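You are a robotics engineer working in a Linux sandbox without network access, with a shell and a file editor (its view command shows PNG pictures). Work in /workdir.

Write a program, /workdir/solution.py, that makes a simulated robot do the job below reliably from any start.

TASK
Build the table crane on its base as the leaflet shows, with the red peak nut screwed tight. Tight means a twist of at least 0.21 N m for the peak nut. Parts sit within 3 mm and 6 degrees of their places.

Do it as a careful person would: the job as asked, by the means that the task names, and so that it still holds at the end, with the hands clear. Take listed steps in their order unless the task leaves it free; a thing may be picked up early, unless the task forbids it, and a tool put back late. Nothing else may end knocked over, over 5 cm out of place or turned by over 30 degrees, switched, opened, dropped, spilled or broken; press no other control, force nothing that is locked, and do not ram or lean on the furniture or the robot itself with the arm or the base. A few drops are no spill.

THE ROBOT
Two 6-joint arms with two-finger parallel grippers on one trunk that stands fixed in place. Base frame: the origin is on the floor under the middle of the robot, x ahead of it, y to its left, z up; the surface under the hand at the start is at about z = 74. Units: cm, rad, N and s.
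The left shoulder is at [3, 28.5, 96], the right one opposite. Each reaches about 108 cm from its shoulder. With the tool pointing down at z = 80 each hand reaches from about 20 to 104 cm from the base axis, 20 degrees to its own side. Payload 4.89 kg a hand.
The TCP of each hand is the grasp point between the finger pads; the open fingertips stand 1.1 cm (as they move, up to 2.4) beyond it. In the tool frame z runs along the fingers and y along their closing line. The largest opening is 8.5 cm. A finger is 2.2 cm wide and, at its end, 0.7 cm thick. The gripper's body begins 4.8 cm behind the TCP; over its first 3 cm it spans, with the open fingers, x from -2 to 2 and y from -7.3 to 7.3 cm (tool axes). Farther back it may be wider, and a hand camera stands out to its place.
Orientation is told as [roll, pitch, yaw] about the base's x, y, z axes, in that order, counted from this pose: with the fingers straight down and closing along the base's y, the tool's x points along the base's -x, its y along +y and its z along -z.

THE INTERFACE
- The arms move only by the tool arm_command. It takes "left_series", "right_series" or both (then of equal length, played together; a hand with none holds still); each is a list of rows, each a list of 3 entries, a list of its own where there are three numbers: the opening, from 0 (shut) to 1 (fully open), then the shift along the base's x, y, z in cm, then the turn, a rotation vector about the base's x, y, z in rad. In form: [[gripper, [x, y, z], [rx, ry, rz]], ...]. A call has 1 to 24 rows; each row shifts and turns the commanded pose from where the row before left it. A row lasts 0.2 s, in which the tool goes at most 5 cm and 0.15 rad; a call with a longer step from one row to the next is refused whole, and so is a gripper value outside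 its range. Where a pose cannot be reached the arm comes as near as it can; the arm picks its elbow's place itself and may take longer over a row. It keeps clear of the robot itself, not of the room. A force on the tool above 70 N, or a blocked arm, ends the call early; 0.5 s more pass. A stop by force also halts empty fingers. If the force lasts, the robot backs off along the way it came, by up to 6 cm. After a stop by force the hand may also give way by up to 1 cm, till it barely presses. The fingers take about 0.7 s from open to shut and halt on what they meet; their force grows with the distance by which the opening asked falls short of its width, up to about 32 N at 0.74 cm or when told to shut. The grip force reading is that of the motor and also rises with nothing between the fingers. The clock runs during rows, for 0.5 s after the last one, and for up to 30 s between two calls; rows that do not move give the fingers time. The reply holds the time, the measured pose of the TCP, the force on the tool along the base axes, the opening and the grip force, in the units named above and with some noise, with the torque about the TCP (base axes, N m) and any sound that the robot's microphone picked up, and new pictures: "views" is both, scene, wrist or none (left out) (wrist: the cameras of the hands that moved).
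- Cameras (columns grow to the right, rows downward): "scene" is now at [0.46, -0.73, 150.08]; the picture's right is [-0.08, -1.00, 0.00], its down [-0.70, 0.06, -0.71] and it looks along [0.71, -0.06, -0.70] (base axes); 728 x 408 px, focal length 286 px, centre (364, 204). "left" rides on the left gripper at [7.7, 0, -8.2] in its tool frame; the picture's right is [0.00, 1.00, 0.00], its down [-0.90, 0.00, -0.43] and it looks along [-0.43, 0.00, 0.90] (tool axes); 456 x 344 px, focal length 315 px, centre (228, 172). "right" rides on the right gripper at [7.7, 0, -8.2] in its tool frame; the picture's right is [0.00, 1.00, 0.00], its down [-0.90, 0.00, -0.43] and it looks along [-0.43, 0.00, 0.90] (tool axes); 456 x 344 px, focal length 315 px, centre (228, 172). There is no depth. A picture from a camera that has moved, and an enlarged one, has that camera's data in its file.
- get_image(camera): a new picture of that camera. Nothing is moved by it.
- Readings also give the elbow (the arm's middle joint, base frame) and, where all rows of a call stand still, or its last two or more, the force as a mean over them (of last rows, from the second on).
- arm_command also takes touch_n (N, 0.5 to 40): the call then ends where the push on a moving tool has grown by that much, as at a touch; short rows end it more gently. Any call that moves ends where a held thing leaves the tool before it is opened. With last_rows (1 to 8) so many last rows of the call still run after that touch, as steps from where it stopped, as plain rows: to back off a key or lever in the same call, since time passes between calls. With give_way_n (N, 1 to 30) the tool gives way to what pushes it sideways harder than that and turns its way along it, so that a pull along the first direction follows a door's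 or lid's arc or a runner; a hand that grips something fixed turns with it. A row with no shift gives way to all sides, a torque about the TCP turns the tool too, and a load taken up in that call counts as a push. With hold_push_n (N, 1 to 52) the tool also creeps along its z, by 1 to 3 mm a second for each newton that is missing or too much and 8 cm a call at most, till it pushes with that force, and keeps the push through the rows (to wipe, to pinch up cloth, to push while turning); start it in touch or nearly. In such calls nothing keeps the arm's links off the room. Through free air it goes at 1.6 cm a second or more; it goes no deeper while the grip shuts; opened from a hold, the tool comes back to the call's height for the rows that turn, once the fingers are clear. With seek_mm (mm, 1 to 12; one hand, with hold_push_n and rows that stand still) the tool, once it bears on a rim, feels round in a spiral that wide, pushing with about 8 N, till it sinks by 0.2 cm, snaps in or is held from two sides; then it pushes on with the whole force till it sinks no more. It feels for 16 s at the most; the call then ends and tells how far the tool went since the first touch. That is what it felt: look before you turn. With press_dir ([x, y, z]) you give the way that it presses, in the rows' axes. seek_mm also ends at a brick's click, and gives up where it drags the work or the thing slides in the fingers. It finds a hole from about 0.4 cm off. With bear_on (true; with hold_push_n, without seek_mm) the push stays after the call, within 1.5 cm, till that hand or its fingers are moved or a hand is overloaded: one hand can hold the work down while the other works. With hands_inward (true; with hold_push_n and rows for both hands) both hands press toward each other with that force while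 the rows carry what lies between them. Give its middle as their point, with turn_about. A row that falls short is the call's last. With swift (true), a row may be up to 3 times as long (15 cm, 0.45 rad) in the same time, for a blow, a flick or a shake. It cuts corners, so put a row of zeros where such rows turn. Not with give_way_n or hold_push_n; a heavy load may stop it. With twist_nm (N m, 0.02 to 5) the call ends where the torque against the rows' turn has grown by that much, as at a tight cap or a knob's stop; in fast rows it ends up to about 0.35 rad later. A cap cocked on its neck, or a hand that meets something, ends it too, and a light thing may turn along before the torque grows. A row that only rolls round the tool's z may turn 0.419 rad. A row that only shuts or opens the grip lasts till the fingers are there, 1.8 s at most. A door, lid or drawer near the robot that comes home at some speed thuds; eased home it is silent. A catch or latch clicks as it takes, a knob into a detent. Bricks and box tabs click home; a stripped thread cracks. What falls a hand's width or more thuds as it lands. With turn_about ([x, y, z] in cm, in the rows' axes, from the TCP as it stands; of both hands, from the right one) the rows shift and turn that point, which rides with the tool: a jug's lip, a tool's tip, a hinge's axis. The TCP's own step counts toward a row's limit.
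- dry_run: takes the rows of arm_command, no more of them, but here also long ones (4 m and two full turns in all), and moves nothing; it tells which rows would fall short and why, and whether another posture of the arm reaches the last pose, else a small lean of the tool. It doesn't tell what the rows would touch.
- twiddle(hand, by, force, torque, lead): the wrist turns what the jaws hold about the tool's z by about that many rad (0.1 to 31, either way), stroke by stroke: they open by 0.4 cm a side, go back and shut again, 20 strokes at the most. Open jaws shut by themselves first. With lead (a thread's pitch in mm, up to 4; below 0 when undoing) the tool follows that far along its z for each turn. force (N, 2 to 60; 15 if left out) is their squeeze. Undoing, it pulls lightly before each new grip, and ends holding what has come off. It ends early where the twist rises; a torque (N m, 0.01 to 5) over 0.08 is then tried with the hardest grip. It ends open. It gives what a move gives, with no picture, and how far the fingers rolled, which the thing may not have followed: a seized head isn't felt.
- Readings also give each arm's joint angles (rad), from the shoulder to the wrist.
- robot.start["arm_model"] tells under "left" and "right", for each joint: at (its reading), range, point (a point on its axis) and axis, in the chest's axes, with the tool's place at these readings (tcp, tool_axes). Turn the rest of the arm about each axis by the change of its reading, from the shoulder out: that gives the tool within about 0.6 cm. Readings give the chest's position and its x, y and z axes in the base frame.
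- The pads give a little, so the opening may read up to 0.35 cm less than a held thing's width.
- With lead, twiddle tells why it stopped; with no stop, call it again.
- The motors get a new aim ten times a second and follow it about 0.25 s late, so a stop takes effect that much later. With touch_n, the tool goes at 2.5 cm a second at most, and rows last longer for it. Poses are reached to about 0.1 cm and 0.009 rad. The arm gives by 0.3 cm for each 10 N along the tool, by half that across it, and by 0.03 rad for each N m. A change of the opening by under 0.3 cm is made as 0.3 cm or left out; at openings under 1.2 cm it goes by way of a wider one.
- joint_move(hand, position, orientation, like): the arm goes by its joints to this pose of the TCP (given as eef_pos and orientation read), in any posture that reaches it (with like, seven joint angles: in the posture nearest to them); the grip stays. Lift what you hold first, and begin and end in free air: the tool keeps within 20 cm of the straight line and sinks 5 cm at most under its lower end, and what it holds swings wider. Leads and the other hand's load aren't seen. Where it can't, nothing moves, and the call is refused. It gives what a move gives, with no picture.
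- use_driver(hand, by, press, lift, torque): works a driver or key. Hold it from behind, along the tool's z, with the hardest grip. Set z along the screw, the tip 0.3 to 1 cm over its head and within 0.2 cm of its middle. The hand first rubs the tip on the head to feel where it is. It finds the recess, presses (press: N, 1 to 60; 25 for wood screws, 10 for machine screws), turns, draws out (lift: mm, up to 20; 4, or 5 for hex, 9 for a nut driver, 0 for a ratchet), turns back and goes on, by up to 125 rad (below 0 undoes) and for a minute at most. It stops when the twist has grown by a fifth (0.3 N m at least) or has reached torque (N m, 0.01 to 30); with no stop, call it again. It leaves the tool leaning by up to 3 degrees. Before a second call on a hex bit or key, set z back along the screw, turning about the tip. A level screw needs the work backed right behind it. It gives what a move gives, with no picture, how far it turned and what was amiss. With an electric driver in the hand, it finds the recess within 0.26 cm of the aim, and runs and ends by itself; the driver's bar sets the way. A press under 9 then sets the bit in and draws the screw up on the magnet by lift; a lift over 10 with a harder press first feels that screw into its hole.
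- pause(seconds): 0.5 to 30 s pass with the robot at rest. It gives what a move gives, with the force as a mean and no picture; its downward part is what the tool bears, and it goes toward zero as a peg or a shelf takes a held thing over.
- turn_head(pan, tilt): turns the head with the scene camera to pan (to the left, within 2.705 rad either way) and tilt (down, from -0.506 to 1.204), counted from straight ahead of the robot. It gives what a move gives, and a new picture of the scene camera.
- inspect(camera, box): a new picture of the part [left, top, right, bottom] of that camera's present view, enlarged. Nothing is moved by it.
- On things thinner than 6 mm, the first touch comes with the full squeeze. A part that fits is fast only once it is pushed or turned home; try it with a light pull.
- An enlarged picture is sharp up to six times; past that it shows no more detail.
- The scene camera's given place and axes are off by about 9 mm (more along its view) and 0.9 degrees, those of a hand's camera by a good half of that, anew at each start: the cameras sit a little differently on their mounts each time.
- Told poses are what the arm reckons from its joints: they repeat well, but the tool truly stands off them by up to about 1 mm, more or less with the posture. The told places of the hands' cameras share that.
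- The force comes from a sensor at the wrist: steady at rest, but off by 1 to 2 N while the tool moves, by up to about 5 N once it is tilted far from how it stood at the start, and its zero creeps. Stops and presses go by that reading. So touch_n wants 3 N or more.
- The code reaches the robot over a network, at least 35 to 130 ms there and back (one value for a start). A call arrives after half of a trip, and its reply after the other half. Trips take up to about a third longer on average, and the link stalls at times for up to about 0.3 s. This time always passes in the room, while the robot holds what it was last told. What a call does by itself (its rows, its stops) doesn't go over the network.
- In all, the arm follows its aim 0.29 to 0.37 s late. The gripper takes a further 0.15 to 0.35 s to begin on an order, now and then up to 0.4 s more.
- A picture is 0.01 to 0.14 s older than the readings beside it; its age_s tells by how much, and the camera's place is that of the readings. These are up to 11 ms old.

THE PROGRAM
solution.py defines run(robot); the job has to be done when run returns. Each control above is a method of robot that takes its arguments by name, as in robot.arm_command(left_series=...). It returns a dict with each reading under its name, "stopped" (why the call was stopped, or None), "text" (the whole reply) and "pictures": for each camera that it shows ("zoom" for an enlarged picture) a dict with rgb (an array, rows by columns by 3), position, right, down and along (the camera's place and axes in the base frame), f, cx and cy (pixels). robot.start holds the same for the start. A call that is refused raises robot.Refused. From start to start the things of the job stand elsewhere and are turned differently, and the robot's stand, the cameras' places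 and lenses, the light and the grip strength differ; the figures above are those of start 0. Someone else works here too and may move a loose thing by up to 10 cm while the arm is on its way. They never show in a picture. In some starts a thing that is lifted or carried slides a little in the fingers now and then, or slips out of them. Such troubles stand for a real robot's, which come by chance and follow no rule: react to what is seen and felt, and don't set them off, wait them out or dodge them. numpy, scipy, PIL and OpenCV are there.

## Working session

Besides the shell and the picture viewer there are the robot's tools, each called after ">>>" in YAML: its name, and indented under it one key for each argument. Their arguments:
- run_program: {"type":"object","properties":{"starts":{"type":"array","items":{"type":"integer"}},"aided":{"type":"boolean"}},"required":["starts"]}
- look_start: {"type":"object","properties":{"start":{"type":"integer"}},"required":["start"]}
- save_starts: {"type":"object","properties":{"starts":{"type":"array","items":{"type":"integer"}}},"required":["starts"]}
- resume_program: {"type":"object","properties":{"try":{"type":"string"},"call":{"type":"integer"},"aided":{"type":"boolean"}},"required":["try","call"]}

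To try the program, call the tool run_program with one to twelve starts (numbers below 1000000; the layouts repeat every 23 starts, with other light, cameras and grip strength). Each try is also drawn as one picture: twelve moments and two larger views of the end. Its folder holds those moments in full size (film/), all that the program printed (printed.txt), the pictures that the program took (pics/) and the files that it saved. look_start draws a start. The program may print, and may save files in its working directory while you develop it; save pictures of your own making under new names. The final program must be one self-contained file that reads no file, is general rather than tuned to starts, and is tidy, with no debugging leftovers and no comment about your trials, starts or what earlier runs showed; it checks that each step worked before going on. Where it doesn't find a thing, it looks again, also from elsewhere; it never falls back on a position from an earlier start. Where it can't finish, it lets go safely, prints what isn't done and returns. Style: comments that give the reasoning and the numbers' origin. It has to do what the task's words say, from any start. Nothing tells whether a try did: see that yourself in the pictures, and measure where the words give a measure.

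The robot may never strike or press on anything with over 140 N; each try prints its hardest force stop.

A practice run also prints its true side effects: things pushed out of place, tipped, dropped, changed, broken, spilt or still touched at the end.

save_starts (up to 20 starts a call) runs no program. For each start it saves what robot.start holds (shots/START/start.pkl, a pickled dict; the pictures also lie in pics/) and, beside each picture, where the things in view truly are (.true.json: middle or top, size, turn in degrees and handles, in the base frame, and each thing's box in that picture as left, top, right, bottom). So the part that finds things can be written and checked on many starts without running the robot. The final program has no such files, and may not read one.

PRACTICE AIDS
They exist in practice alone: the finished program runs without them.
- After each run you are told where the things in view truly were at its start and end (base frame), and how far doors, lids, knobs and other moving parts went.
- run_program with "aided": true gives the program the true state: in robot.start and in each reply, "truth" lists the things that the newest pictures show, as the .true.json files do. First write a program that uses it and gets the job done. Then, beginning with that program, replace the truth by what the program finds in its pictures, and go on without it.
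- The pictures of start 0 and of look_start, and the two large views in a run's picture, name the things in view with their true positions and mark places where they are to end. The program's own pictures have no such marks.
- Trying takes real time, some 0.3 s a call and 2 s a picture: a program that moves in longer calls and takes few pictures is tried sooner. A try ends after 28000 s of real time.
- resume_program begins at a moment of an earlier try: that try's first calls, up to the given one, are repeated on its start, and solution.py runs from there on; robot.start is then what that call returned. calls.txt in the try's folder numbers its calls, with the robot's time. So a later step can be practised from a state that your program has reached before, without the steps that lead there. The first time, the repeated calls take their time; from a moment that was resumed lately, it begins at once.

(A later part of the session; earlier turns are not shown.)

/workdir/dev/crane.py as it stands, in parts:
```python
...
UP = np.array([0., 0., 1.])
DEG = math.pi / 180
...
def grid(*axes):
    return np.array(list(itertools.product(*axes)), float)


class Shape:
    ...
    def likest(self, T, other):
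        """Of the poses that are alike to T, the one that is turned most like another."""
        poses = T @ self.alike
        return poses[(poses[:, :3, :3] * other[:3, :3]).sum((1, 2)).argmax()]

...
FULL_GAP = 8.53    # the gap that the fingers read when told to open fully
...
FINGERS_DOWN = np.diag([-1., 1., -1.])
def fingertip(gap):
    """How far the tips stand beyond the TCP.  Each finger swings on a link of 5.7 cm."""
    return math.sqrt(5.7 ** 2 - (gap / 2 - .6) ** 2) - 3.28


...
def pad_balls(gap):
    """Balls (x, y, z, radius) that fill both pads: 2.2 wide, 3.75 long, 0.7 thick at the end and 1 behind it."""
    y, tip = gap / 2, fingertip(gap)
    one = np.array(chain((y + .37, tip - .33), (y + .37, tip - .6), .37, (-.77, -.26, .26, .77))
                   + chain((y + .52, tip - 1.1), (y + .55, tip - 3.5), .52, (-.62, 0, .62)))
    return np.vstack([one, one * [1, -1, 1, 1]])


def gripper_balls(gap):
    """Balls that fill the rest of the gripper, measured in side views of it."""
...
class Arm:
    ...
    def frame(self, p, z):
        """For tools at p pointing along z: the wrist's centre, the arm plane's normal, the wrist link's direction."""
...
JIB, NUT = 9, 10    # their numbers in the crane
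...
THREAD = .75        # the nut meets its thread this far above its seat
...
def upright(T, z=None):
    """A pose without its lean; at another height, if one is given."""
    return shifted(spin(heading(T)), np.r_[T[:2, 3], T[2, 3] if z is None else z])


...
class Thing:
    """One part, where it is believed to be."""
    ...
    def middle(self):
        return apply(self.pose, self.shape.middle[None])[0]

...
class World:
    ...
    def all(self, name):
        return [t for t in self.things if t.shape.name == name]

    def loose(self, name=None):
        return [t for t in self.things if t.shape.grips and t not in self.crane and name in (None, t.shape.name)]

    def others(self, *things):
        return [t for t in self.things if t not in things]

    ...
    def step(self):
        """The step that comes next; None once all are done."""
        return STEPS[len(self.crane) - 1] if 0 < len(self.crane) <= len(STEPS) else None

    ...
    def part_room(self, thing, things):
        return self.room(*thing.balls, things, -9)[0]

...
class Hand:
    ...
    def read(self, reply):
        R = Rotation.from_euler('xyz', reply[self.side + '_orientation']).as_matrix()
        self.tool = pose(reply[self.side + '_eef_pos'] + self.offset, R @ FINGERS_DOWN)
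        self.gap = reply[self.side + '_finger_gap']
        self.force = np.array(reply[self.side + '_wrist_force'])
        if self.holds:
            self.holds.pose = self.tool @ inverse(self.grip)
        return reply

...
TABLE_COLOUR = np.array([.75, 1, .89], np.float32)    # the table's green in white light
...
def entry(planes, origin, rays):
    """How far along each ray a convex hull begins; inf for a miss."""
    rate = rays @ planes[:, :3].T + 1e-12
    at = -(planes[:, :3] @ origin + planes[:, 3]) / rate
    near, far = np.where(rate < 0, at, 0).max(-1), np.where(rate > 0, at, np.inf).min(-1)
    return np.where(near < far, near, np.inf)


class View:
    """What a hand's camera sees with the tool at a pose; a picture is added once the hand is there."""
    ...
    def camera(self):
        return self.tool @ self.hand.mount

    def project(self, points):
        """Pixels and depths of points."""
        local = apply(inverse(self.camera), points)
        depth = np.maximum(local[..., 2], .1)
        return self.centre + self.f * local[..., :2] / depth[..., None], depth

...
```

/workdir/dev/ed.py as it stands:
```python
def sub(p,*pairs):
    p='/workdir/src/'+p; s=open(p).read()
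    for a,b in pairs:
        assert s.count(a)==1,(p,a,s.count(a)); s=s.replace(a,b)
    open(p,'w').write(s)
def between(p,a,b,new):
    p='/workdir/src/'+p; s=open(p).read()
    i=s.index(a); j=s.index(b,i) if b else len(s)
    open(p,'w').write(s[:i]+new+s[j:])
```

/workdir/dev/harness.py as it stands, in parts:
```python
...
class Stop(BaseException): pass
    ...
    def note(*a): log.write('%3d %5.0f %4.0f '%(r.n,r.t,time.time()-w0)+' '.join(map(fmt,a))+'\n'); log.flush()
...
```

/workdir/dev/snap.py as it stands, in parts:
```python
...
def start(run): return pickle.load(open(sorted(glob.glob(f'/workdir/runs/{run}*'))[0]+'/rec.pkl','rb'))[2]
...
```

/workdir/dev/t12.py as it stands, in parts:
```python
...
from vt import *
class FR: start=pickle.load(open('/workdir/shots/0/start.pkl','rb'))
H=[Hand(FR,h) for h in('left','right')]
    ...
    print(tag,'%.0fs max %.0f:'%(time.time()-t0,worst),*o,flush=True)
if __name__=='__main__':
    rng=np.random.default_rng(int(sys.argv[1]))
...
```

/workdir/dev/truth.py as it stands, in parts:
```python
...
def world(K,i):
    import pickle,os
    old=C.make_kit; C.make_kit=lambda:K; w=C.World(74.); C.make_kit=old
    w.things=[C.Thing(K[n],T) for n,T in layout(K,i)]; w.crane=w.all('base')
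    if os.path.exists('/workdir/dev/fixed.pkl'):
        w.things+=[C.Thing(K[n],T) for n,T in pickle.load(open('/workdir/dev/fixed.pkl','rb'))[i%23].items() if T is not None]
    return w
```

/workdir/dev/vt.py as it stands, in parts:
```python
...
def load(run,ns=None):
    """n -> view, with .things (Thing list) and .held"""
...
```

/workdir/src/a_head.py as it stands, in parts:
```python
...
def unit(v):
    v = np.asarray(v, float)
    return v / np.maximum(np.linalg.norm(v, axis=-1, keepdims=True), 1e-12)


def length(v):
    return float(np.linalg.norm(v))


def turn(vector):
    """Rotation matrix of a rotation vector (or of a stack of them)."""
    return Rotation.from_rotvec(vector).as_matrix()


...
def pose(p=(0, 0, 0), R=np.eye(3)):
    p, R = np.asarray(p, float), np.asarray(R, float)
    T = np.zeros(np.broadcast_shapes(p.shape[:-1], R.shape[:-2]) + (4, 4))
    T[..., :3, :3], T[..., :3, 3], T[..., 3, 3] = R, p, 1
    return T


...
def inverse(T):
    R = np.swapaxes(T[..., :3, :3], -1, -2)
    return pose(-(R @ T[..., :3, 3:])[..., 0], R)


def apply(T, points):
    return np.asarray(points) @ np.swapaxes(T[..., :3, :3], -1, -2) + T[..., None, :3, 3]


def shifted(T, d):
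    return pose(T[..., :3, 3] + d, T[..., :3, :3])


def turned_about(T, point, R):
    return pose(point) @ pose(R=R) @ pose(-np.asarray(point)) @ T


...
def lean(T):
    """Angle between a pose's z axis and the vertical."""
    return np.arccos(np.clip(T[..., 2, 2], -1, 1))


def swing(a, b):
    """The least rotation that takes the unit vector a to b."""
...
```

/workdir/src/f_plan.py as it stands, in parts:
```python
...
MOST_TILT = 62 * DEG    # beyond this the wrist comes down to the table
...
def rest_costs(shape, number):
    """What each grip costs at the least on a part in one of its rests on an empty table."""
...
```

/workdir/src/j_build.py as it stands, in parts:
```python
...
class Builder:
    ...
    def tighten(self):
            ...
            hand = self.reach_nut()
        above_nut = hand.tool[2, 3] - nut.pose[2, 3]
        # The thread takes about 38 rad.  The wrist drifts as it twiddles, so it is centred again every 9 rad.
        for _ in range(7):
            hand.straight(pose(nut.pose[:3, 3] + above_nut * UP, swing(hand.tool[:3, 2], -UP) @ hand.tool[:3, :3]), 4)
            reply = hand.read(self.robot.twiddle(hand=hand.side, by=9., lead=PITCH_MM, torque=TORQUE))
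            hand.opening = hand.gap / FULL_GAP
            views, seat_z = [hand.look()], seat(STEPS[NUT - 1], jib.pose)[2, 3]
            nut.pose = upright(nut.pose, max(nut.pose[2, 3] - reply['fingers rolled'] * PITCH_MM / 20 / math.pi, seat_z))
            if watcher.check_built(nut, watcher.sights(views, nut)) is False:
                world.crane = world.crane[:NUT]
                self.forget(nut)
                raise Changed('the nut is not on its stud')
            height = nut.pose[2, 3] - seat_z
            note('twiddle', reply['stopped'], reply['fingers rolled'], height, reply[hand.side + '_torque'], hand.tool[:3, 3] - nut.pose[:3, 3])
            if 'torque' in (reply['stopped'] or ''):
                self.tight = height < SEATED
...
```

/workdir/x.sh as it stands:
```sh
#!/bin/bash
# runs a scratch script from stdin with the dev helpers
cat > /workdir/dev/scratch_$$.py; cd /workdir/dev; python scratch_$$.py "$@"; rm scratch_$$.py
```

```bash
cd /workdir; ./x.sh <<'EOF'
from ed import *
between('f_plan.py','@functools.lru_cache(None)\ndef handy_downs','def list_pinches','''@functools.lru_cache(None)
def rest_dues(shape):
    """For each direction that points down in a rest: the angle to the nearest rest from which the part's own grips lead to its usual one."""
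    grips = np.isfinite([rest_costs(shape, k) for k in range(len(shape.rests))])
    handy = shape.downs[np.linalg.matrix_power(grips @ grips.T, 4)[0]].reshape(-1, 3)
    return np.arccos(np.minimum(shape.downs.reshape(-1, 3) @ handy.T, 1).max(1))


def release_costs(shape, axes):
    """Costs of letting go of a part with one or another direction of it pointing down, and these directions.

    axes: the tool's, in the part's frame.  The part should be near a handy rest, and should lie low so that it can't fall far.
    """
    t, a = grid(np.arange(0, 61, 10) * DEG, np.arange(0, 360, 15) * DEG)[23:].T
    rests = shape.downs.reshape(-1, 3)
    downs = np.vstack([rests, np.c_[np.sin(t) * np.cos(a), np.sin(t) * np.sin(a), np.cos(t)] @ axes.T])
    tilt, askew = (np.arccos(np.clip(x, -1, 1)) for x in (downs @ axes[:, 2], (downs @ rests.T).max(1)))
    height = ((shape.corners - shape.middle) @ downs.T).max(0)
    costs = 2 * (askew + rest_dues(shape)[(downs @ rests.T).argmax(1)]) + .3 * height + .3 * tilt ** 2
    return np.where(tilt < MOST_TILT, costs, np.inf), downs


''')
EOF
./build.sh; cd dev; python t12.py 2 jib hook jib hook > /tmp/a.txt 2>&1 & python t12.py 2 deck deck > /tmp/b.txt 2>&1; wait; cat /tmp/a.txt /tmp/b.txt
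```

```text
jib rest0 lay16 [ 85. -22.] 0s max 0: Rjib(0.4 t0)
jib rest1 lay5 [73. 11.] 2s max 2: PINCHLjib(0.6 t50) w4.5 askew0 fall0.0 Rjib(0.2 t0)
jib rest2 lay6 [82. 33.] 2s max 1: PINCHLjib(0.6 t50) w4.5 askew0 fall0.0 Ljib(0.2 t0)
jib rest3 lay11 [ 76. -22.] 3s max 1: PINCHRjib(3.9 t0) w3.2 askew40 fall0.3 PINCHLjib(0.7 t0) w2.2 askew40 fall0.3 Ljib(0.3 t0)
hook rest0 lay6 [89. 19.] 3s max 3: Lhook(1.3 t30)
hook rest1 lay6 [90. -2.] 9s max 7: PINCHRhook(0.4 t50) w2.5 askew20 fall0.1 Rhook(1.1 t30)
jib rest0 lay11 [84. 24.] 0s max 0: Ljib(0.2 t0)
jib rest1 lay13 [82. 23.] 2s max 1: PINCHLjib(1.7 t0) w2.2 askew33 fall0.0 Ljib(0.3 t0)
jib rest2 lay8 [ 69. -32.] 2s max 1: PINCHRjib(0.4 t50) w4.5 askew0 fall0.0 Rjib(0.3 t10)
jib rest3 lay9 [76. 33.] 3s max 1: PINCHLjib(3.9 t0) w3.0 askew40 fall0.4 PINCHLjib(0.5 t50) w4.5 askew0 fall0.0 Ljib(0.2 t0)
hook rest0 lay15 [ 77. -21.] 1s max 1: Rhook(1.1 t50)
hook rest1 lay11 [71.  7.] 8s max 6: PINCHRhook(0.3 t50) w2.5 askew20 fall0.1 Lhook(1.1 t40)
deck rest0 lay16 [73. 11.] 0s max 0: Ldeck(0.1 t0)
deck rest1 lay5 [77.  9.] 3s max 3: PINCHLdeck(0.3 t25) w4.5 askew26 fall0.1 Ldeck(0.0 t0)
deck rest2 lay18 [79. 27.] 1s max 1: PINCHLdeck(0.2 t25) w5.2 askew19 fall0.0 Ldeck(0.4 t20)
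deck rest3 lay19 [74. 30.] 0s max 0: Ldeck(0.6 t31)
deck rest4 lay4 [ 69. -28.] 2s max 1: PINCHRdeck(0.3 t25) w4.5 askew0 fall0.0 *Rdeck(3.1 t38) Rdeck(2.1 t62)
deck rest5 lay9 [83. -7.] 2s max 1: *Rdeck(7.6 t45) *Rdeck(1.1 t12) Ldeck(0.7 t41)
deck rest6 lay11 [88. -4.] 4s max 4: *Ldeck(2.6 t8) Ldeck(0.7 t31)
deck rest7 lay10 [82. 23.] 1s max 1: *Ldeck(3.2 t48) Ldeck(2.2 t62)
deck rest0 lay8 [ 69. -32.] 0s max 0: Rdeck(0.1 t10)
deck rest1 lay9 [78. 28.] 2s max 1: PINCHLdeck(0.3 t25) w4.5 askew26 fall0.0 Ldeck(0.2 t0)
deck rest2 lay6 [ 77. -21.] 2s max 2: PINCHLdeck(0.3 t25) w4.5 askew16 fall0.0 Ldeck(0.0 t0)
deck rest3 lay16 [67. 23.] 0s max 0: Ldeck(0.9 t51)
deck rest4 lay7 [79.  8.] 2s max 1: PINCHLdeck(0.4 t0) w4.5 askew4 fall0.0 *Ldeck(3.1 t48) Ldeck(2.1 t62)
deck rest5 lay1 [90. 18.] 6s max 3: *Lcoun(0.4 t0) *Ldeck(9.2 t45) *Ldeck(3.1 t38) Ldeck(2.2 t62)
deck rest6 lay1 [79. 33.] 1s max 1: *Ldeck(1.1 t12) Ldeck(0.6 t31)
deck rest7 lay11 [74. 30.] 1s max 1: *Ldeck(3.1 t48) Ldeck(2.1 t62)
```

```bash
cd /workdir; for d in runs/009* runs/01[0-4]*; do echo "$d: moves $(grep -c ' move ' $d/notes.txt 2>/dev/null) drops $(grep -c 'left the fingers' $d/notes.txt 2>/dev/null) changed $(grep -c 'no longer' $d/notes.txt 2>/dev/null)"; done; cat > solution.py <<'EOF'
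import sys; sys.path.insert(0,'/workdir/dev')
import harness
def run(robot): harness.run(robot,limit=1500)
EOF
cat dev/rec.py
```

```text
runs/009_start24: moves  drops  changed 
runs/009_start47: moves  drops  changed 
runs/010_start47: moves  drops  changed 
runs/011_start10: moves  drops  changed 
runs/011_start11: moves  drops  changed 
runs/011_start13: moves  drops  changed 
runs/011_start18: moves  drops  changed 
runs/011_start2: moves  drops  changed 
runs/011_start3: moves  drops  changed 
runs/011_start5: moves  drops  changed 
runs/011_start8: moves  drops  changed 
runs/012_start2: moves 0 drops 0 changed 0
runs/013_start2: moves 17 drops 0 changed 0
runs/014_start0: moves 14 drops 2 changed 0
runs/014_start1: moves 12 drops 6 changed 0
runs/014_start10: moves 2 drops 2 changed 0
runs/014_start18: moves 15 drops 0 changed 0
runs/014_start19: moves 17 drops 4 changed 4
runs/014_start2: moves 12 drops 0 changed 0
"""Development only: records every call and reply."""
import pickle,time,numpy as np
class Rec:
    def __init__(s,robot,start=None,n=0):
        s._r=robot; s.start=start or robot.start; s.Refused=robot.Refused; s.f=open('rec.pkl','wb'); s.n=n; s.tag=''; s.last=robot.start; s.t=0
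        pickle.dump(('start',{},dict(s.start),''),s.f)
        for _ in range(n): pickle.dump(('skip',{},{},''),s.f)
    def note(s,*a): pickle.dump(('note',a,None,s.tag),s.f); s.f.flush()
    def __getattr__(s,name):
        fn=getattr(s._r,name)
        def call(**k):
            s.n+=1
            try: r=fn(**k)
            except s.Refused as e: pickle.dump((name,k,{'refused':str(e)},s.tag),s.f); raise
            s.last=r; s.t=r.get('t',s.t)
            pickle.dump((name,k,dict(r),s.tag),s.f); s.f.flush()
            return r
        return call
def load(run):
    import glob
    f=open(sorted(glob.glob(f'/workdir/runs/{run}*'))[0]+'/rec.pkl','rb'); out=[]
    while True:
        try: out.append(pickle.load(f))
        except EOFError: return out
```

>>> run_program:
  starts: [1,10,19,3,5,8]
  aided: true

```text
start 1: the program ran to its end; ended at 107 s after 40 calls; force stops 0; side effects: crane ballast is still touched; picture: runs/016_start1/film.png
truly, at the start (base frame, cm): crane base middle [82.5, -6.6, 75.9], turned -79.0 degrees; ballast slab middle [73.8, 12.8, 74.8], turned -109.0 degrees; ballast slab middle [64.0, 34.2, 74.8], turned -38.0 degrees; ballast slab middle [67.2, -19.8, 74.8], turned 77.0 degrees; ballast slab middle [63.9, 21.6, 74.8], turned 157.0 degrees; mast section middle [65.8, -33.4, 77.3], turned 51.0 degrees; mast section middle [87.6, -47.7, 77.3], turned 172.0 degrees; mast section middle [75.9, -46.2, 77.3], turned -88.0 degrees; slewing deck middle [63.2, -3.9, 76.7], turned 156.0 degrees; crane jib middle [96.8, -8.1, 75.1], turned 94.0 degrees; crane cab middle [87.5, -30.5, 75.5], turned -102.0 degrees; counterweight middle [86.0, 16.3, 75.5], turned -92.0 degrees; counterweight middle [88.7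, 6.1, 75.5], turned 165.0 degrees; crane winch middle [79.8, 20.2, 75.5], turned 71.0 degrees; hook block middle [88.7, -23.9, 74.9], turned -127.0 degrees; peak nut middle [76.8, -29.3, 75.3], turned 114.0 degrees
truly, at the end (base frame, cm): crane base middle [82.5, -6.6, 75.9], turned -79.0 degrees; ballast slab middle [73.8, 12.8, 74.8], turned -109.0 degrees; ballast slab middle [64.0, 34.2, 74.8], turned -38.0 degrees; ballast slab middle [67.2, -19.9, 74.8], turned 77.0 degrees; ballast slab middle [63.9, 21.6, 74.8], turned 157.0 degrees; mast section middle [65.8, -33.4, 77.3], turned 51.0 degrees; mast section middle [75.9, -46.2, 77.3], turned -88.0 degrees; slewing deck middle [63.2, -3.9, 76.7], turned 156.0 degrees; crane jib middle [96.8, -8.1, 75.1], turned 94.0 degrees; counterweight middle [86.0, 16.3, 75.5], turned -92.0 degrees; counterweight middle [88.7, 6.1, 75.5], turned 165.0 degrees; crane winch middle [79.8, 20.2, 75.5], turned 71.0 degrees; hook block middle [88.7, -23.9, 74.9], turned -127.0 degrees
Traceback (most recent call last):
  File "/workdir/dev/harness.py", line 32, in run
    try: (main or C.run)(r)
         ~~~~~~~~~~~~~~~^^^
  File "/workdir/dev/crane.py", line 2482, in run
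    builder.build()
    ~~~~~~~~~~~~~^^
  File "/workdir/dev/crane.py", line 2125, in build
    elif self.work():
         ~~~~~~~~~^^
  File "/workdir/dev/harness.py", line 30, in bwork
    return work(b)
  File "/workdir/dev/crane.py", line 2167, in work
    self.carry(self.planner.next_move())
    ~~~~~~~~~~^^^^^^^^^^^^^^^^^^^^^^^^^^
  File "/workdir/dev/crane.py", line 2172, in carry
    self.take(move)
    ~~~~~~~~~^^^^^^
  File "/workdir/dev/crane.py", line 2199, in take
    twins = [T for T in thing.pose @ thing.shape.lookalikes[1:]
                        ~~~~~~~~~~~^~~~~~~~~~~~~~~~~~~~~~~~~~~~
ValueError: matmul: Input operand 1 has a mismatch in its core dimension 0, with gufunc signature (n?,k),(k,m?)->(n?,m?) (size 0 is different from 4)

calls 40 t 107.1 cpu 41 real 228 MB 382

start 10: the program ran to its end; ended at 127 s after 48 calls; force stops 0; side effects: crane ballast is still touched; picture: runs/016_start10/film.png
truly, at the start (base frame, cm): crane base middle [89.0, 5.7, 75.9], turned -175.0 degrees; ballast slab middle [68.8, 2.0, 74.8], turned -20.0 degrees; ballast slab middle [79.6, 45.7, 74.8], turned -168.0 degrees; ballast slab middle [98.3, 21.5, 74.8], turned -91.0 degrees; ballast slab middle [80.0, 26.1, 74.8], turned -175.0 degrees; mast section middle [81.0, -39.5, 77.3], turned 15.0 degrees; mast section middle [77.0, -17.0, 77.3], turned 172.0 degrees; mast section middle [70.9, -9.4, 77.3], turned 136.0 degrees; slewing deck middle [73.5, -28.9, 76.7], turned 156.0 degrees; crane jib middle [101.5, -20.8, 75.1], turned 92.0 degrees; crane cab middle [86.5, -32.2, 75.5], turned -143.0 degrees; counterweight middle [71.3, 35.9, 75.5], turned -174.0 degrees; counterweight middle [72.6, 10.0, 75.5], turned -102.0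 degrees; crane winch middle [94.0, 27.9, 75.5], turned 11.0 degrees; hook block middle [87.3, -10.0, 74.9], turned -167.0 degrees; peak nut middle [92.9, -11.6, 75.3], turned -1.0 degrees
truly, at the end (base frame, cm): crane base middle [86.2, 8.5, 75.9], turned -175.0 degrees; ballast slab middle [68.8, 2.0, 74.8], turned -20.0 degrees; ballast slab middle [79.6, 45.7, 74.8], turned -168.0 degrees; ballast slab middle [98.3, 21.5, 74.8], turned -91.0 degrees; ballast slab middle [80.0, 26.1, 74.8], turned -175.0 degrees; mast section middle [77.0, -17.0, 77.3], turned 172.0 degrees; mast section middle [79.5, -11.2, 77.3], turned 142.0 degrees; crane jib middle [101.5, -20.8, 75.1], turned 92.0 degrees; counterweight middle [71.3, 35.9, 75.5], turned -174.0 degrees; counterweight middle [72.6, 10.0, 75.5], turned -102.0 degrees; crane winch middle [94.0, 27.9, 75.5], turned 11.0 degrees
Traceback (most recent call last):
  File "/workdir/dev/harness.py", line 32, in run
    try: (main or C.run)(r)
         ~~~~~~~~~~~~~~~^^^
  File "/workdir/dev/crane.py", line 2482, in run
    builder.build()
    ~~~~~~~~~~~~~^^
  File "/workdir/dev/crane.py", line 2125, in build
    elif self.work():
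         ~~~~~~~~~^^
  File "/workdir/dev/harness.py", line 30, in bwork
    return work(b)
  File "/workdir/dev/crane.py", line 2167, in work
    self.carry(self.planner.next_move())
    ~~~~~~~~~~^^^^^^^^^^^^^^^^^^^^^^^^^^
  File "/workdir/dev/crane.py", line 2172, in carry
    self.take(move)
    ~~~~~~~~~^^^^^^
  File "/workdir/dev/crane.py", line 2199, in take
    twins = [T for T in thing.pose @ thing.shape.lookalikes[1:]
                        ~~~~~~~~~~~^~~~~~~~~~~~~~~~~~~~~~~~~~~~
ValueError: matmul: Input operand 1 has a mismatch in its core dimension 0, with gufunc signature (n?,k),(k,m?)->(n?,m?) (size 0 is different from 4)

calls 48 t 127.0 cpu 45 real 250 MB 378

start 19: the program ran to its end; ended at 128 s after 47 calls; force stops 0; side effects: crane ballast is still touched; picture: runs/016_start19/film.png
truly, at the start (base frame, cm): crane base middle [78.2, -4.3, 75.9], turned -92.0 degrees; ballast slab middle [66.5, 40.5, 74.8], turned -144.0 degrees; ballast slab middle [78.7, 18.2, 74.8], turned 141.0 degrees; ballast slab middle [78.2, 39.3, 74.8], turned -1.0 degrees; ballast slab middle [90.4, 21.7, 74.8], turned 99.0 degrees; mast section middle [61.8, -19.2, 77.3], turned 85.0 degrees; mast section middle [72.5, -37.3, 77.3], turned -174.0 degrees; mast section middle [64.0, -27.5, 77.3], turned 85.0 degrees; slewing deck middle [74.9, -18.6, 76.7], turned -76.0 degrees; crane jib middle [93.9, -12.2, 75.1], turned -90.0 degrees; crane cab middle [61.0, -1.1, 75.5], turned 36.0 degrees; counterweight middle [94.2, 33.0, 75.5], turned 64.0 degrees; counterweight middle [63.1, 31.8, 75.5], turned 49.0 degrees; crane winch middle [78.8, 29.2, 75.5], turned 142.0 degrees; hook block middle [62.0, -8.9, 74.9], turned 11.0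 degrees; peak nut middle [87.4, -21.5, 75.3], turned 143.0 degrees
truly, at the end (base frame, cm): crane base middle [78.2, -4.3, 75.9], turned -92.0 degrees; ballast slab middle [78.7, 18.2, 74.8], turned 141.0 degrees; ballast slab middle [87.4, 16.9, 74.8], turned 92.0 degrees; mast section middle [61.8, -19.2, 77.3], turned 85.0 degrees; mast section middle [72.5, -37.3, 77.3], turned -174.0 degrees; mast section middle [64.0, -27.5, 77.3], turned 85.0 degrees; slewing deck middle [74.9, -18.6, 76.7], turned -76.0 degrees; crane jib middle [93.9, -12.2, 75.1], turned -90.0 degrees; crane cab middle [61.0, -1.1, 75.5], turned 36.0 degrees; counterweight middle [94.2, 33.0, 75.5], turned 64.0 degrees; counterweight middle [63.1, 31.8, 75.5], turned 49.0 degrees; crane winch middle [78.8, 29.2, 75.5], turned 142.0 degrees; hook block middle [62.0, -8.9, 74.9], turned 11.0 degrees; peak nut middle [87.4, -21.5, 75.3], turned 143.0 degrees; table crane leaflet middle [114.4, 2.3, 87.3], turned -91.0 degrees
39 108s Step 1: the hand did not get round the slab: stopped in row 5 (left hand): the force on the tool changed by as much as was asked; the commanded pose now lies on the row's line, as far along as the tool got.
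Traceback (most recent call last):
  File "/workdir/dev/harness.py", line 32, in run
    try: (main or C.run)(r)
         ~~~~~~~~~~~~~~~^^^
  File "/workdir/dev/crane.py", line 2482, in run
    builder.build()
    ~~~~~~~~~~~~~^^
  File "/workdir/dev/crane.py", line 2125, in build
    elif self.work():
         ~~~~~~~~~^^
  File "/workdir/dev/harness.py", line 30, in bwork
    return work(b)
  File "/workdir/dev/crane.py", line 2167, in work
    self.carry(self.planner.next_move())
    ~~~~~~~~~~^^^^^^^^^^^^^^^^^^^^^^^^^^
  File "/workdir/dev/crane.py", line 2172, in carry
    self.take(move)
    ~~~~~~~~~^^^^^^
  File "/workdir/dev/crane.py", line 2199, in take
    twins = [T for T in thing.pose @ thing.shape.lookalikes[1:]
                        ~~~~~~~~~~~^~~~~~~~~~~~~~~~~~~~~~~~~~~~
ValueError: matmul: Input operand 1 has a mismatch in its core dimension 0, with gufunc signature (n?,k),(k,m?)->(n?,m?) (size 0 is different from 4)

calls 47 t 128.1 cpu 53 real 252 MB 385

start 3: the program ran to its end; ended at 106 s after 40 calls; force stops 0; side effects: crane ballast is still touched; picture: runs/016_start3/film.png
truly, at the start (base frame, cm): crane base middle [82.6, -3.9, 75.9], turned -83.0 degrees; ballast slab middle [64.8, 30.0, 74.8], turned -73.0 degrees; ballast slab middle [65.0, 21.8, 74.8], turned -86.0 degrees; ballast slab middle [80.0, 27.5, 74.8], turned 68.0 degrees; ballast slab middle [74.1, 12.3, 74.8], turned 173.0 degrees; mast section middle [84.1, -40.3, 77.3], turned -36.0 degrees; mast section middle [93.5, -19.0, 77.3], turned 95.0 degrees; mast section middle [74.4, -39.4, 77.3], turned -142.0 degrees; slewing deck middle [71.1, -24.3, 76.7], turned 141.0 degrees; crane jib middle [98.3, 10.4, 75.1], turned 91.0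 degrees; crane cab middle [85.9, -19.1, 75.5], turned 130.0 degrees; counterweight middle [94.9, 32.9, 75.5], turned 131.0 degrees; counterweight middle [83.0, 12.6, 75.5], turned -44.0 degrees; crane winch middle [89.4, 28.1, 75.5], turned 40.0 degrees; hook block middle [68.0, 2.3, 74.9], turned -2.0 degrees; peak nut middle [66.7, -36.6, 75.3], turned 25.0 degrees
truly, at the end (base frame, cm): crane base middle [82.6, -3.9, 75.9], turned -83.0 degrees; ballast slab middle [64.8, 30.0, 74.8], turned -73.0 degrees; ballast slab middle [65.0, 21.8, 74.8], turned -85.0 degrees; ballast slab middle [74.1, 12.3, 74.8], turned 173.0 degrees; mast section middle [84.1, -40.3, 77.3], turned -36.0 degrees; mast section middle [93.5, -19.0, 77.3], turned 95.0 degrees; mast section middle [74.4, -39.4, 77.3], turned -142.0 degrees; crane jib middle [98.3, 10.4, 75.1], turned 91.0 degrees; crane cab middle [85.9, -19.1, 75.5], turned 130.0 degrees; counterweight middle [83.0, 12.6, 75.5], turned -44.0 degrees; hook block middle [68.0, 2.3, 74.9], turned -2.0 degrees
Traceback (most recent call last):
  File "/workdir/dev/harness.py", line 32, in run
    try: (main or C.run)(r)
         ~~~~~~~~~~~~~~~^^^
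  File "/workdir/dev/crane.py", line 2482, in run
    builder.build()
    ~~~~~~~~~~~~~^^
  File "/workdir/dev/crane.py", line 2125, in build
    elif self.work():
         ~~~~~~~~~^^
  File "/workdir/dev/harness.py", line 30, in bwork
    return work(b)
  File "/workdir/dev/crane.py", line 2167, in work
    self.carry(self.planner.next_move())
    ~~~~~~~~~~^^^^^^^^^^^^^^^^^^^^^^^^^^
  File "/workdir/dev/crane.py", line 2172, in carry
    self.take(move)
    ~~~~~~~~~^^^^^^
  File "/workdir/dev/crane.py", line 2199, in take
    twins = [T for T in thing.pose @ thing.shape.lookalikes[1:]
                        ~~~~~~~~~~~^~~~~~~~~~~~~~~~~~~~~~~~~~~~
ValueError: matmul: Input operand 1 has a mismatch in its core dimension 0, with gufunc signature (n?,k),(k,m?)->(n?,m?) (size 0 is different from 4)

calls 40 t 106.4 cpu 40 real 217 MB 382

start 5: the program ran to its end; ended at 108 s after 39 calls; force stops 0; side effects: crane ballast is still touched; picture: runs/016_start5/film.png
truly, at the start (base frame, cm): crane base middle [65.9, -2.3, 75.9], turned -88.0 degrees; ballast slab middle [67.6, 15.8, 74.8], turned 169.0 degrees; ballast slab middle [79.3, 15.0, 74.8], turned 85.0 degrees; ballast slab middle [68.4, 41.6, 74.8], turned 59.0 degrees; ballast slab middle [77.4, 25.1, 74.8], turned -168.0 degrees; mast section middle [66.1, -39.0, 77.3], turned 97.0 degrees; mast section middle [102.1, -24.1, 77.3], turned 107.0 degrees; mast section middle [93.6, -26.1, 77.3], turned 110.0 degrees; slewing deck middle [92.8, -12.4, 76.7], turned -157.0 degrees; crane jib middle [93.9, 18.7, 75.1], turned 86.0 degrees; crane cab middle [78.0, -8.7, 75.5], turned -50.0 degrees; counterweight middle [65.9, 26.3, 75.5], turned -154.0 degrees; counterweight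 middle [101.1, 38.2, 75.5], turned 29.0 degrees; crane winch middle [59.6, 43.1, 75.5], turned -136.0 degrees; hook block middle [83.4, -18.8, 74.9], turned 82.0 degrees; peak nut middle [81.5, 1.2, 75.3], turned 44.0 degrees
truly, at the end (base frame, cm): crane base middle [65.9, -2.3, 75.9], turned -88.0 degrees; ballast slab middle [67.6, 15.8, 74.8], turned 169.0 degrees; ballast slab middle [79.3, 15.0, 74.8], turned 85.0 degrees; ballast slab middle [77.4, 25.1, 74.8], turned -168.0 degrees; mast section middle [66.1, -39.0, 77.3], turned 97.0 degrees; mast section middle [102.1, -24.1, 77.3], turned 107.0 degrees; mast section middle [93.6, -26.1, 77.3], turned 110.0 degrees; slewing deck middle [92.8, -12.4, 76.7], turned -157.0 degrees; crane jib middle [93.9, 18.7, 75.1], turned 86.0 degrees; crane cab middle [78.0, -8.7, 75.5], turned -50.0 degrees; counterweight middle [65.9, 26.3, 75.5], turned -154.0 degrees; hook block middle [83.4, -18.8, 74.9], turned 82.0 degrees; peak nut middle [81.5, 1.2, 75.3], turned 44.0 degrees; table crane leaflet middle [113.3, 9.5, 87.3], turned -91.0 degrees
Traceback (most recent call last):
  File "/workdir/dev/harness.py", line 32, in run
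    try: (main or C.run)(r)
         ~~~~~~~~~~~~~~~^^^
  File "/workdir/dev/crane.py", line 2482, in run
    builder.build()
    ~~~~~~~~~~~~~^^
  File "/workdir/dev/crane.py", line 2125, in build
    elif self.work():
         ~~~~~~~~~^^
  File "/workdir/dev/harness.py", line 30, in bwork
    return work(b)
  File "/workdir/dev/crane.py", line 2167, in work
    self.carry(self.planner.next_move())
    ~~~~~~~~~~^^^^^^^^^^^^^^^^^^^^^^^^^^
  File "/workdir/dev/crane.py", line 2172, in carry
    self.take(move)
    ~~~~~~~~~^^^^^^
  File "/workdir/dev/crane.py", line 2199, in take
    twins = [T for T in thing.pose @ thing.shape.lookalikes[1:]
                        ~~~~~~~~~~~^~~~~~~~~~~~~~~~~~~~~~~~~~~~
ValueError: matmul: Input operand 1 has a mismatch in its core dimension 0, with gufunc signature (n?,k),(k,m?)->(n?,m?) (size 0 is different from 4)

calls 39 t 108.0 cpu 46 real 201 MB 382

start 8: the program ran to its end; ended at 111 s after 40 calls; force stops 0; side effects: crane ballast is still touched; picture: runs/016_start8/film.png
truly, at the start (base frame, cm): crane base middle [80.7, 4.0, 75.9], turned -178.0 degrees; ballast slab middle [65.7, 33.9, 74.8], turned 16.0 degrees; ballast slab middle [65.8, -2.8, 74.8], turned 145.0 degrees; ballast slab middle [63.1, 18.7, 74.8], turned -155.0 degrees; ballast slab middle [66.1, 52.1, 74.8], turned 144.0 degrees; mast section middle [82.5, -15.3, 77.3], turned 178.0 degrees; mast section middle [100.6, -14.9, 77.3], turned 161.0 degrees; mast section middle [77.2, -35.2, 77.3], turned -151.0 degrees; slewing deck middle [71.1, -14.0, 76.7], turned -81.0 degrees; crane jib middle [93.1, 12.8, 75.1], turned -91.0 degrees; crane cab middle [75.4, -22.6, 75.5], turned 25.0 degrees; counterweight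 middle [76.5, 31.4, 75.5], turned 9.0 degrees; counterweight middle [77.1, 37.3, 75.5], turned 17.0 degrees; crane winch middle [88.4, 34.7, 75.5], turned 4.0 degrees; hook block middle [95.1, -27.7, 74.9], turned 11.0 degrees; peak nut middle [90.0, -13.1, 75.3], turned -43.0 degrees
truly, at the end (base frame, cm): crane base middle [80.7, 4.0, 75.9], turned -178.0 degrees; ballast slab middle [65.7, 33.9, 74.8], turned 16.0 degrees; ballast slab middle [65.8, -2.8, 74.8], turned 144.0 degrees; ballast slab middle [63.1, 18.7, 74.8], turned -155.0 degrees; ballast slab middle [66.1, 52.1, 74.8], turned 144.0 degrees; mast section middle [100.6, -14.9, 77.3], turned 161.0 degrees; slewing deck middle [71.1, -14.0, 76.7], turned -81.0 degrees; crane jib middle [93.1, 12.8, 75.1], turned -91.0 degrees; crane cab middle [75.4, -22.6, 75.5], turned 25.0 degrees; counterweight middle [76.5, 31.4, 75.5], turned 9.0 degrees; counterweight middle [77.1, 37.3, 75.5], turned 17.0 degrees; crane winch middle [88.4, 34.7, 75.5], turned 4.0 degrees; peak nut middle [90.0, -13.1, 75.3], turned -43.0 degrees
Traceback (most recent call last):
  File "/workdir/dev/harness.py", line 32, in run
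    try: (main or C.run)(r)
         ~~~~~~~~~~~~~~~^^^
  File "/workdir/dev/crane.py", line 2482, in run
    builder.build()
    ~~~~~~~~~~~~~^^
  File "/workdir/dev/crane.py", line 2125, in build
    elif self.work():
         ~~~~~~~~~^^
  File "/workdir/dev/harness.py", line 30, in bwork
    return work(b)
  File "/workdir/dev/crane.py", line 2167, in work
    self.carry(self.planner.next_move())
    ~~~~~~~~~~^^^^^^^^^^^^^^^^^^^^^^^^^^
  File "/workdir/dev/crane.py", line 2172, in carry
    self.take(move)
    ~~~~~~~~~^^^^^^
  File "/workdir/dev/crane.py", line 2199, in take
    twins = [T for T in thing.pose @ thing.shape.lookalikes[1:]
                        ~~~~~~~~~~~^~~~~~~~~~~~~~~~~~~~~~~~~~~~
ValueError: matmul: Input operand 1 has a mismatch in its core dimension 0, with gufunc signature (n?,k),(k,m?)->(n?,m?) (size 0 is different from 4)

calls 40 t 111.0 cpu 45 real 199 MB 385
```

```bash
cd /workdir; ./x.sh <<'EOF'
from ed import *
sub('j_build.py',('''        twins = [T for T in thing.pose @ thing.shape.lookalikes[1:]
''','''        twins = [T for T in (thing.pose @ thing.shape.lookalikes)[1:]
'''))
EOF
./build.sh; cat > dev/mock.py <<'EOF'
"""Development only: a crude stand-in for the robot, to catch slips in the program's logic.  mock.py LAYOUT SEED DROP_RATE [MOVE_RATE]"""
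from vt import *
import harness,os
COL=dict(orange=(1.55,.8,.27),red=(1.3,.3,.28),yellow=(1.5,1.3,.3),blue=(.25,.5,1.1),stone=(.85,.85,.85),white=(1.45,1.45,1.45),dark=(.5,.5,.52),black=(.2,.2,.2),any=(1.05,1.05,1.05))
LIGHT=unit([-.35,.25,.9])
class Mock:
    class Refused(Exception): pass
    def __init__(s,lay,seed,drop,move=0):
        s.start=pickle.load(open('/workdir/shots/0/start.pkl','rb')); s.w=truth.world(K,lay); s.rng=np.random.default_rng(seed); s.drop=drop; s.move=move; s.t=0
        s.h={k:Hand(s,k) for k in('left','right')}; s.rolled=0; s.fall=None
        for h in s.h.values(): h.gap=FULL_GAP
    def reply(s,stopped=None):
        r=dict(t=s.t,stopped=stopped,pictures={})
        for k,h in s.h.items():
            r.update({k+'_eef_pos':h.tool[:3,3].copy(),k+'_orientation':Rotation.from_matrix(h.tool[:3,:3]@FINGERS_DOWN).as_euler('xyz'),k+'_finger_gap':h.gap,k+'_wrist_force':[0,0,0],k+'_torque':[0,0,0]})
        return r
    def settle(s,t,T,tumble=False):
        w=s.w; sh=t.shape
        if t is w.crane[0]: t.pose=upright(T,74); return
        if w.step and w.step.name==sh.name and not tumble:
            P=sh.likest(T,w.place); d=(P-w.place)[:3,3]
            if length(d[:2])<.3 and d[2]<1.2 and lean(P)<.1: t.pose=shifted(w.place,THREAD*UP*(sh.name=='nut')); w.crane.append(t); return
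        D=sh.downs.reshape(-1,3); k=s.rng.integers(len(D)) if tumble and s.rng.random()<.6 else (D@-T[2,:3]).argmax()
        c=apply(T,sh.middle[None])[0]; T=turned_about(T,c,swing(T[:3,:3]@D[k],-UP)); T=shifted(T,(74-Thing(sh,T).bottom)*UP)
        for r in np.arange(0,30,.1):
            P=shifted(T,np.r_[s.rng.normal(size=2)*r,0])
            if w.part_room(Thing(sh,P),w.others(t))>-.1 and Thing(sh,P).middle[0]>62: break
        t.pose=P
    def fingers(s,h,gap):
        w=s.w
        if h.holds and gap>h.gap+.1: t,h.holds=h.holds,None; s.settle(t,t.pose)
        if not h.holds:
            for t in w.things if gap<h.gap else ():
                if not t.shape.grips: continue
                p=apply(inverse(h.tool)@t.pose,t.shape.skin); tip=fingertip(max(h.gap-1,1.3))
                p=p[(np.abs(p[:,0])<1.1)&(np.abs(p[:,1])<h.gap/2+.3)&(p[:,2]<tip)&(p[:,2]>tip-3.75)]
                if len(p)>3 and np.ptp(p[:,1])>gap:
                    h.gap=np.ptp(p[:,1]); s.fixed=t in w.crane[1:] and t.shape.name=='nut' and s.rolled>0
                    if t in w.crane[1:] and not s.fixed: w.crane=w.crane[:w.crane.index(t)]
                    if s.fixed: return
                    t.pose=shifted(t.pose,-h.tool[:3,1]*(p[:,1].max()+p[:,1].min())/2); h.holds,h.grip=t,inverse(t.pose)@h.tool
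                    s.fall=s.rng.uniform(3,25) if s.rng.random()<s.drop and t is not w.crane[0] else None
                    return
            h.gap=gap
    def arm_command(s,left_series=None,right_series=None,touch_n=None,**o):
        h=s.h['left' if left_series else 'right']; rows=left_series or right_series; w=s.w; assert len(rows)<=24
        if s.rng.random()<s.move and not h.holds and not touch_n and len(rows)>3 and s.t>100 and w.loose():
            t=min(w.loose(),key=lambda t:length(t.middle-h.tool[:3,3]-np.sum([r[1] for r in rows],0)))
            s.settle(t,shifted(t.pose,np.r_[s.rng.uniform(-6,6,2),0])); crane.note('MOCK moved',t.shape.name,t.middle)
        s.t+=.9
        for g,d,r in rows:
            assert length(d)<=5 and length(r)<=.15 and 0<=g<=1,(g,d,r)
            s.fingers(h,g*FULL_GAP); s.t+=.2
            for _ in range(4):
                h.tool=pose(h.tool[:3,3]+np.array(d)/4,turn(np.array(r)/4)@h.tool[:3,:3]); t=h.holds
                if not t: continue
                t.pose=h.tool@inverse(h.grip)
                if s.fall is not None:
                    s.fall-=length(d)/4
                    if s.fall<0: h.holds=None; h.gap=0; s.settle(t,t.pose,True); crane.note('MOCK dropped',t.shape.name,t.middle,lean(t.pose)/DEG); return s.reply('the held thing left the tool')
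                floor=74
                if w.step and w.step.name==t.shape.name and length((t.shape.likest(t.pose,w.place)-w.place)[:2,3])<.5: floor=Thing(t.shape,w.place).bottom+THREAD*(t.shape.name=='nut')
                if d[2]<0 and t.bottom<floor-.05 and touch_n: return s.reply('force')
        return s.reply()
    def twiddle(s,hand,by,**o):
        w=s.w; nut=w.crane[NUT]; go=min(by,37.5-s.rolled); s.rolled+=go; nut.pose=shifted(nut.pose,-go*THREAD/37.5*UP); s.h[hand].gap=3.6; s.t+=4.5*abs(go)
        return dict(s.reply('the twist at the wrist rose to the torque asked for' if go<by else None),**{'fingers rolled':go})
    def get_image(s,camera):
        h=s.h[camera]; v=View(h,h.tool,h.gap); eye=v.camera[:3,3]; W,Hh=v.size
        rays=v.rays(np.dstack(np.meshgrid(np.arange(W),np.arange(Hh))).astype(float))
        depth=(74-eye[2])/np.minimum(rays[...,2],-1e-6); p=eye+rays*depth[...,None]
        on=(p[...,0]>58)&(p[...,0]<135)&(np.abs(p[...,1])<75); im=np.where(on[...,None],TABLE_COLOUR,[.6,.5,.42]).astype(np.float32); depth[~on]=999
        for t in s.w.things:
            e=apply(inverse(t.pose),eye[None])[0]; hulls=list(t.shape.hulls)
            if t.shape.name=='nut': hulls.append((np.unique(ConvexHull(t.shape.pieces[2][0]).equations.round(5),axis=0),t.shape.pieces[2][0],'red'))
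            for planes,corners,colour in hulls:
                px=v.project(apply(t.pose,corners))[0]; (u0,v0),(u1,v1)=np.clip([px.min(0),px.max(0)+2],0,v.size).astype(int)
                if u1>u0 and v1>v0:
                    R=rays[v0:v1,u0:u1]@t.pose[:3,:3]; f=entry(planes,e,R); near=f<depth[v0:v1,u0:u1]
                    q=e+R[near]*f[near][:,None]; n=planes[(q@planes[:,:3].T+planes[:,3]).argmax(1),:3]@t.pose[:3,:3].T
                    depth[v0:v1,u0:u1][near]=f[near]; im[v0:v1,u0:u1][near]=(.62+.42*(n@LIGHT).clip(-.3,1))[:,None]*np.array((1.6,1.6,1.6) if t.shape.name=='leaflet' else COL[colour])
        for t in s.w.things:
            E=t.shape.edges; E=E[(E[:,6:9]==E[:,9:12]).all(1)] if len(E) else E
            if len(E):
                P=apply(t.pose,np.concatenate([E[:,:3]+k*E[:,3:6] for k in np.linspace(-.1,.1,7)])); px,d=v.project(P); px=px.round().astype(int); ok=((px>=0)&(px<v.size)).all(1); px,d=px[ok],d[ok]
                ok=depth[px[:,1],px[:,0]]>d-.1; im[px[ok,1],px[ok,0]]*=.5
        balls=np.vstack([pad_balls(h.gap),gripper_balls(h.gap)]); px,far=v.project(apply(h.tool,balls[:,:3])); fd=np.full(depth.shape,999,np.float32)
        for i in np.argsort(-far):
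            if far[i]>4: cv2.circle(fd,tuple(int(x) for x in px[i]),int(v.f*balls[i,3]/far[i]),far[i],-1)
        im[fd<depth]=.2; im=cv2.GaussianBlur(im,(0,0),.6)*140+s.rng.normal(0,2,im.shape); s.t+=.1
        return dict(s.reply(),pictures={camera:dict(rgb=im.clip(0,255).astype('uint8'))})
if __name__=='__main__':
    lay,seed=map(int,sys.argv[1:3]); d='/workdir/runs/mock_%d_%d'%(lay,seed); os.makedirs(d,exist_ok=True); os.chdir(d)
    m=Mock(lay,seed,*map(float,sys.argv[3:])); harness.run(m,limit=4000); print('MOCK',lay,seed,'built',len(m.w.crane)-1,'rolled',m.rolled)
EOF
cd dev; (timeout 560 python mock.py 4 0 0 > /tmp/a.txt 2>&1 &  timeout 560 python mock.py 7 1 .3 .05 > /tmp/b.txt 2>&1; wait); cat /tmp/a.txt /tmp/b.txt
```

```text
306 693s The crane is built and its nut is tight.
calls 307 t 697.750000000013 cpu 101 real 109 MB 385
MOCK 4 0 built 15 rolled 37.5
68 123s Step 3: the slab is no longer where it was.
77 141s Step 3: the slab has left the fingers.
131 232s Step 6: the mast has left the fingers.
153 268s Step 7: the mast has left the fingers.
225 409s Step 10: the nut is no longer where it was.
274 650s Step 11: the winch is no longer where it was.
297 692s Step 12: the cab is no longer where it was.
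303 702s Step 12: the cab is no longer where it was.
376 823s The crane is built and its nut is tight.
calls 377 t 827.1500000000158 cpu 133 real 144 MB 473
MOCK 7 1 built 15 rolled 37.5
```

```bash
cd /workdir/dev; cat > mocks.sh <<'EOF'
#!/bin/bash
# mocks.sh DROP MOVE lay:seed ...
d=$1; m=$2; shift 2
printf '%s\n' "$@" | xargs -P 2 -I{} bash -c 'a={}; timeout 900 python /workdir/dev/mock.py ${a%:*} ${a#*:} '$d' '$m' > /tmp/mock_${a/:/_}.txt 2>&1'
for a in "$@"; do echo "== $a"; cat /tmp/mock_${a/:/_}.txt | cut -c1-150; done
EOF
chmod +x mocks.sh; ./mocks.sh .5 .03 0:1 2:2 9:3 10:4
```

```text
Still running in the background as job /tmp/bash_jobs.1000/d49f46478e72 (pid 5922).
```

```bash
cat /tmp/bash_jobs.1000/d49f46478e72/stdout
```

```text
== 0:1
139 247s Step 5: the mast has left the fingers.
204 365s Step 5: the mast has left the fingers.
285 504s Step 8: the deck has left the fingers.
308 548s Step 9: the jib has left the fingers.
317 564s Step 9: the jib has left the fingers.
360 641s Step 10: the nut has left the fingers.
401 715s Step 10: the nut has left the fingers.
414 738s Step 10: the nut has left the fingers.
427 760s Step 10: the nut has left the fingers.
469 979s Step 11: a part beside the winch is no longer where it was.
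494 1022s Step 12: the cab has left the fingers.
503 1038s Step 12: the cab has left the fingers.
543 1109s Step 13: the hook has left the fingers.
574 1167s Step 13: the hook is not to be seen in its place.
588 1196s Step 13: the hook has left the fingers.
617 1248s Step 13: the hook is not to be seen in its place.
645 1312s Step 13: the hook has left the fingers.
658 1334s Step 13: the hook has left the fingers.
671 1356s Step 13: the hook has left the fingers.
701 1410s Step 13: the hook is not to be seen in its place.
715 1438s Step 13: the hook has left the fingers.
741 1489s Step 13: the hook has left the fingers.
754 1511s Step 13: the hook has left the fingers.
797 1587s Step 13: the hook is not to be seen in its place.
815 1625s Step 13: the hook has left the fingers.
822 1643s Step 13: the hook lies otherwise than planned.
832 1661s Step 13: the hook is not as wide between the fingers as it should be.
854 1704s Step 13: the hook has left the fingers.
866 1725s Gave up: step 13 went wrong too often. Not built in: hook, counterweight, counterweight. The nut is tight.
calls 873 t 1739.5500000001534 cpu 298 real 313 MB 586
MOCK 0 1 built 12 rolled 37.5
== 2:2
87 153s Step 4: the slab has left the fingers.
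110 194s Step 5: the mast has left the fingers.
116 204s Step 5: the mast is no longer where it was.
125 219s Step 5: the mast has left the fingers.
138 240s Step 5: the mast has left the fingers.
164 293s Step 5: the mast has left the fingers.
200 351s Step 6: the mast has left the fingers.
225 393s Step 7: the mast is no longer where it was.
236 420s Step 7: the mast has left the fingers.
259 461s Step 8: the deck has left the fingers.
279 500s Step 8: the deck has left the fingers.
296 532s Step 8: the deck has left the fingers.
379 828s Step 11: the winch has left the fingers.
444 938s Step 13: the hook has left the fingers.
453 957s Step 13: the hook has left the fingers.
460 971s Step 13: the hook is no longer where it was.
513 1069s Step 15: the counterweight has left the fingers.
544 1114s The crane is built and its nut is tight.
calls 545 t 1118.5500000000493 cpu 226 real 241 MB 523
MOCK 2 2 built 15 rolled 37.5
== 9:3
85 154s Step 1: the slab has left the fingers.
108 195s Step 1: the slab has left the fingers.
144 263s Step 2: the slab has left the fingers.
154 284s Step 2: the slab has left the fingers.
164 304s Step 2: the slab has left the fingers.
210 383s Step 4: the slab has left the fingers.
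223 407s Step 4: the slab has left the fingers.
237 436s Step 4: the slab has left the fingers.
251 467s Step 4: the slab has left the fingers.
271 505s Step 4: the slab has left the fingers.
280 523s Step 4: the slab has left the fingers.
290 546s Step 4: the slab has left the fingers.
300 569s Step 4: the slab has left the fingers.
313 592s Step 4: the slab has left the fingers.
326 614s Step 4: the slab has left the fingers.
339 636s Step 4: the slab has left the fingers.
350 658s Step 4: the slab has left the fingers.
359 679s Step 4: the slab has left the fingers.
382 723s Step 5: the mast has left the fingers.
417 782s Step 7: the mast has left the fingers.
426 800s Step 7: the mast has left the fingers.
474 888s Step 9: the jib has left the fingers.
484 909s Step 9: the jib has left the fingers.
524 992s Step 10: the nut has left the fingers.
565 1214s Step 11: the winch has left the fingers.
579 1241s Step 11: the winch has left the fingers.
594 1271s Step 11: the winch has left the fingers.
604 1293s Step 11: the winch has left the fingers.
646 1370s Step 13: the hook has left the fingers.
674 1424s Step 14: the counterweight has left the fingers.
683 1441s Step 14: the counterweight has left the fingers.
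740 1541s The crane is built and its nut is tight.
calls 741 t 1544.5500000001182 cpu 207 real 207 MB 504
MOCK 9 3 built 15 rolled 37.5
== 10:4
101 180s Step 4: the slab has left the fingers.
121 218s Step 4: the slab has left the fingers.
134 239s Step 4: the slab has left the fingers.
197 343s Step 7: the mast has left the fingers.
206 358s Step 7: the mast has left the fingers.
213 373s Step 7: the mast is no longer where it was.
223 393s Step 7: the mast has left the fingers.
232 411s Step 7: the mast has left the fingers.
254 447s Step 8: the deck has left the fingers.
267 476s Step 8: the deck is no longer where it was.
314 566s Step 8: the deck has left the fingers.
371 676s Step 8: the deck is not as wide between the fingers as it should be.
385 710s Step 8: the deck is no longer where it was.
443 829s Step 9: the jib has left the fingers.
464 871s Step 9: the jib has left the fingers.
473 887s Step 9: the jib has left the fingers.
511 957s Step 10: the nut has left the fingers.
524 979s Step 10: the nut has left the fingers.
568 1204s Step 11: it is not clear how the winch sits in the fingers.
588 1243s Step 11: the winch has left the fingers.
609 1288s Step 11: the winch has left the fingers.
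659 1388s Step 12: the cab has left the fingers.
699 1472s Step 13: the hook has left the fingers.
713 1499s Step 13: the hook has left the fingers.
743 1558s Step 14: the counterweight is no longer where it was.
757 1589s Step 14: it is not clear how the counterweight sits in the fingers.
777 1630s Step 14: the counterweight has left the fingers.
801 1670s Step 14: the counterweight is not as wide between the fingers as it should be.
862 1787s Step 16: the winch is no longer in its place.
899 1870s Step 11: the counterweight has left the fingers.
914 1901s Step 11: the hook is no longer where it was.
931 1934s Step 11: the hook is not as wide between the fingers as it should be.
949 1975s Step 11: the hook is not as wide between the fingers as it should be.
974 2031s Step 11: the hook is no longer where it was.
987 2059s Step 11: the hook is no longer where it was.
1005 2097s Step 11: the hook is not as wide between the fingers as it should be.
1077 2242s Step 11: the counterweight has left the fingers.
1081 2248s Step 11: the jib is no longer in its place.
1081 2248s Gave up: the tower has fallen with the jib screwed on. Not built in: jib, nut, winch, cab, hook, counterweight, counterweight. The nut is t
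calls 1082 t 2252.050000000078 cpu 513 real 527 MB 638
MOCK 10 4 built 8 rolled 37.5
```

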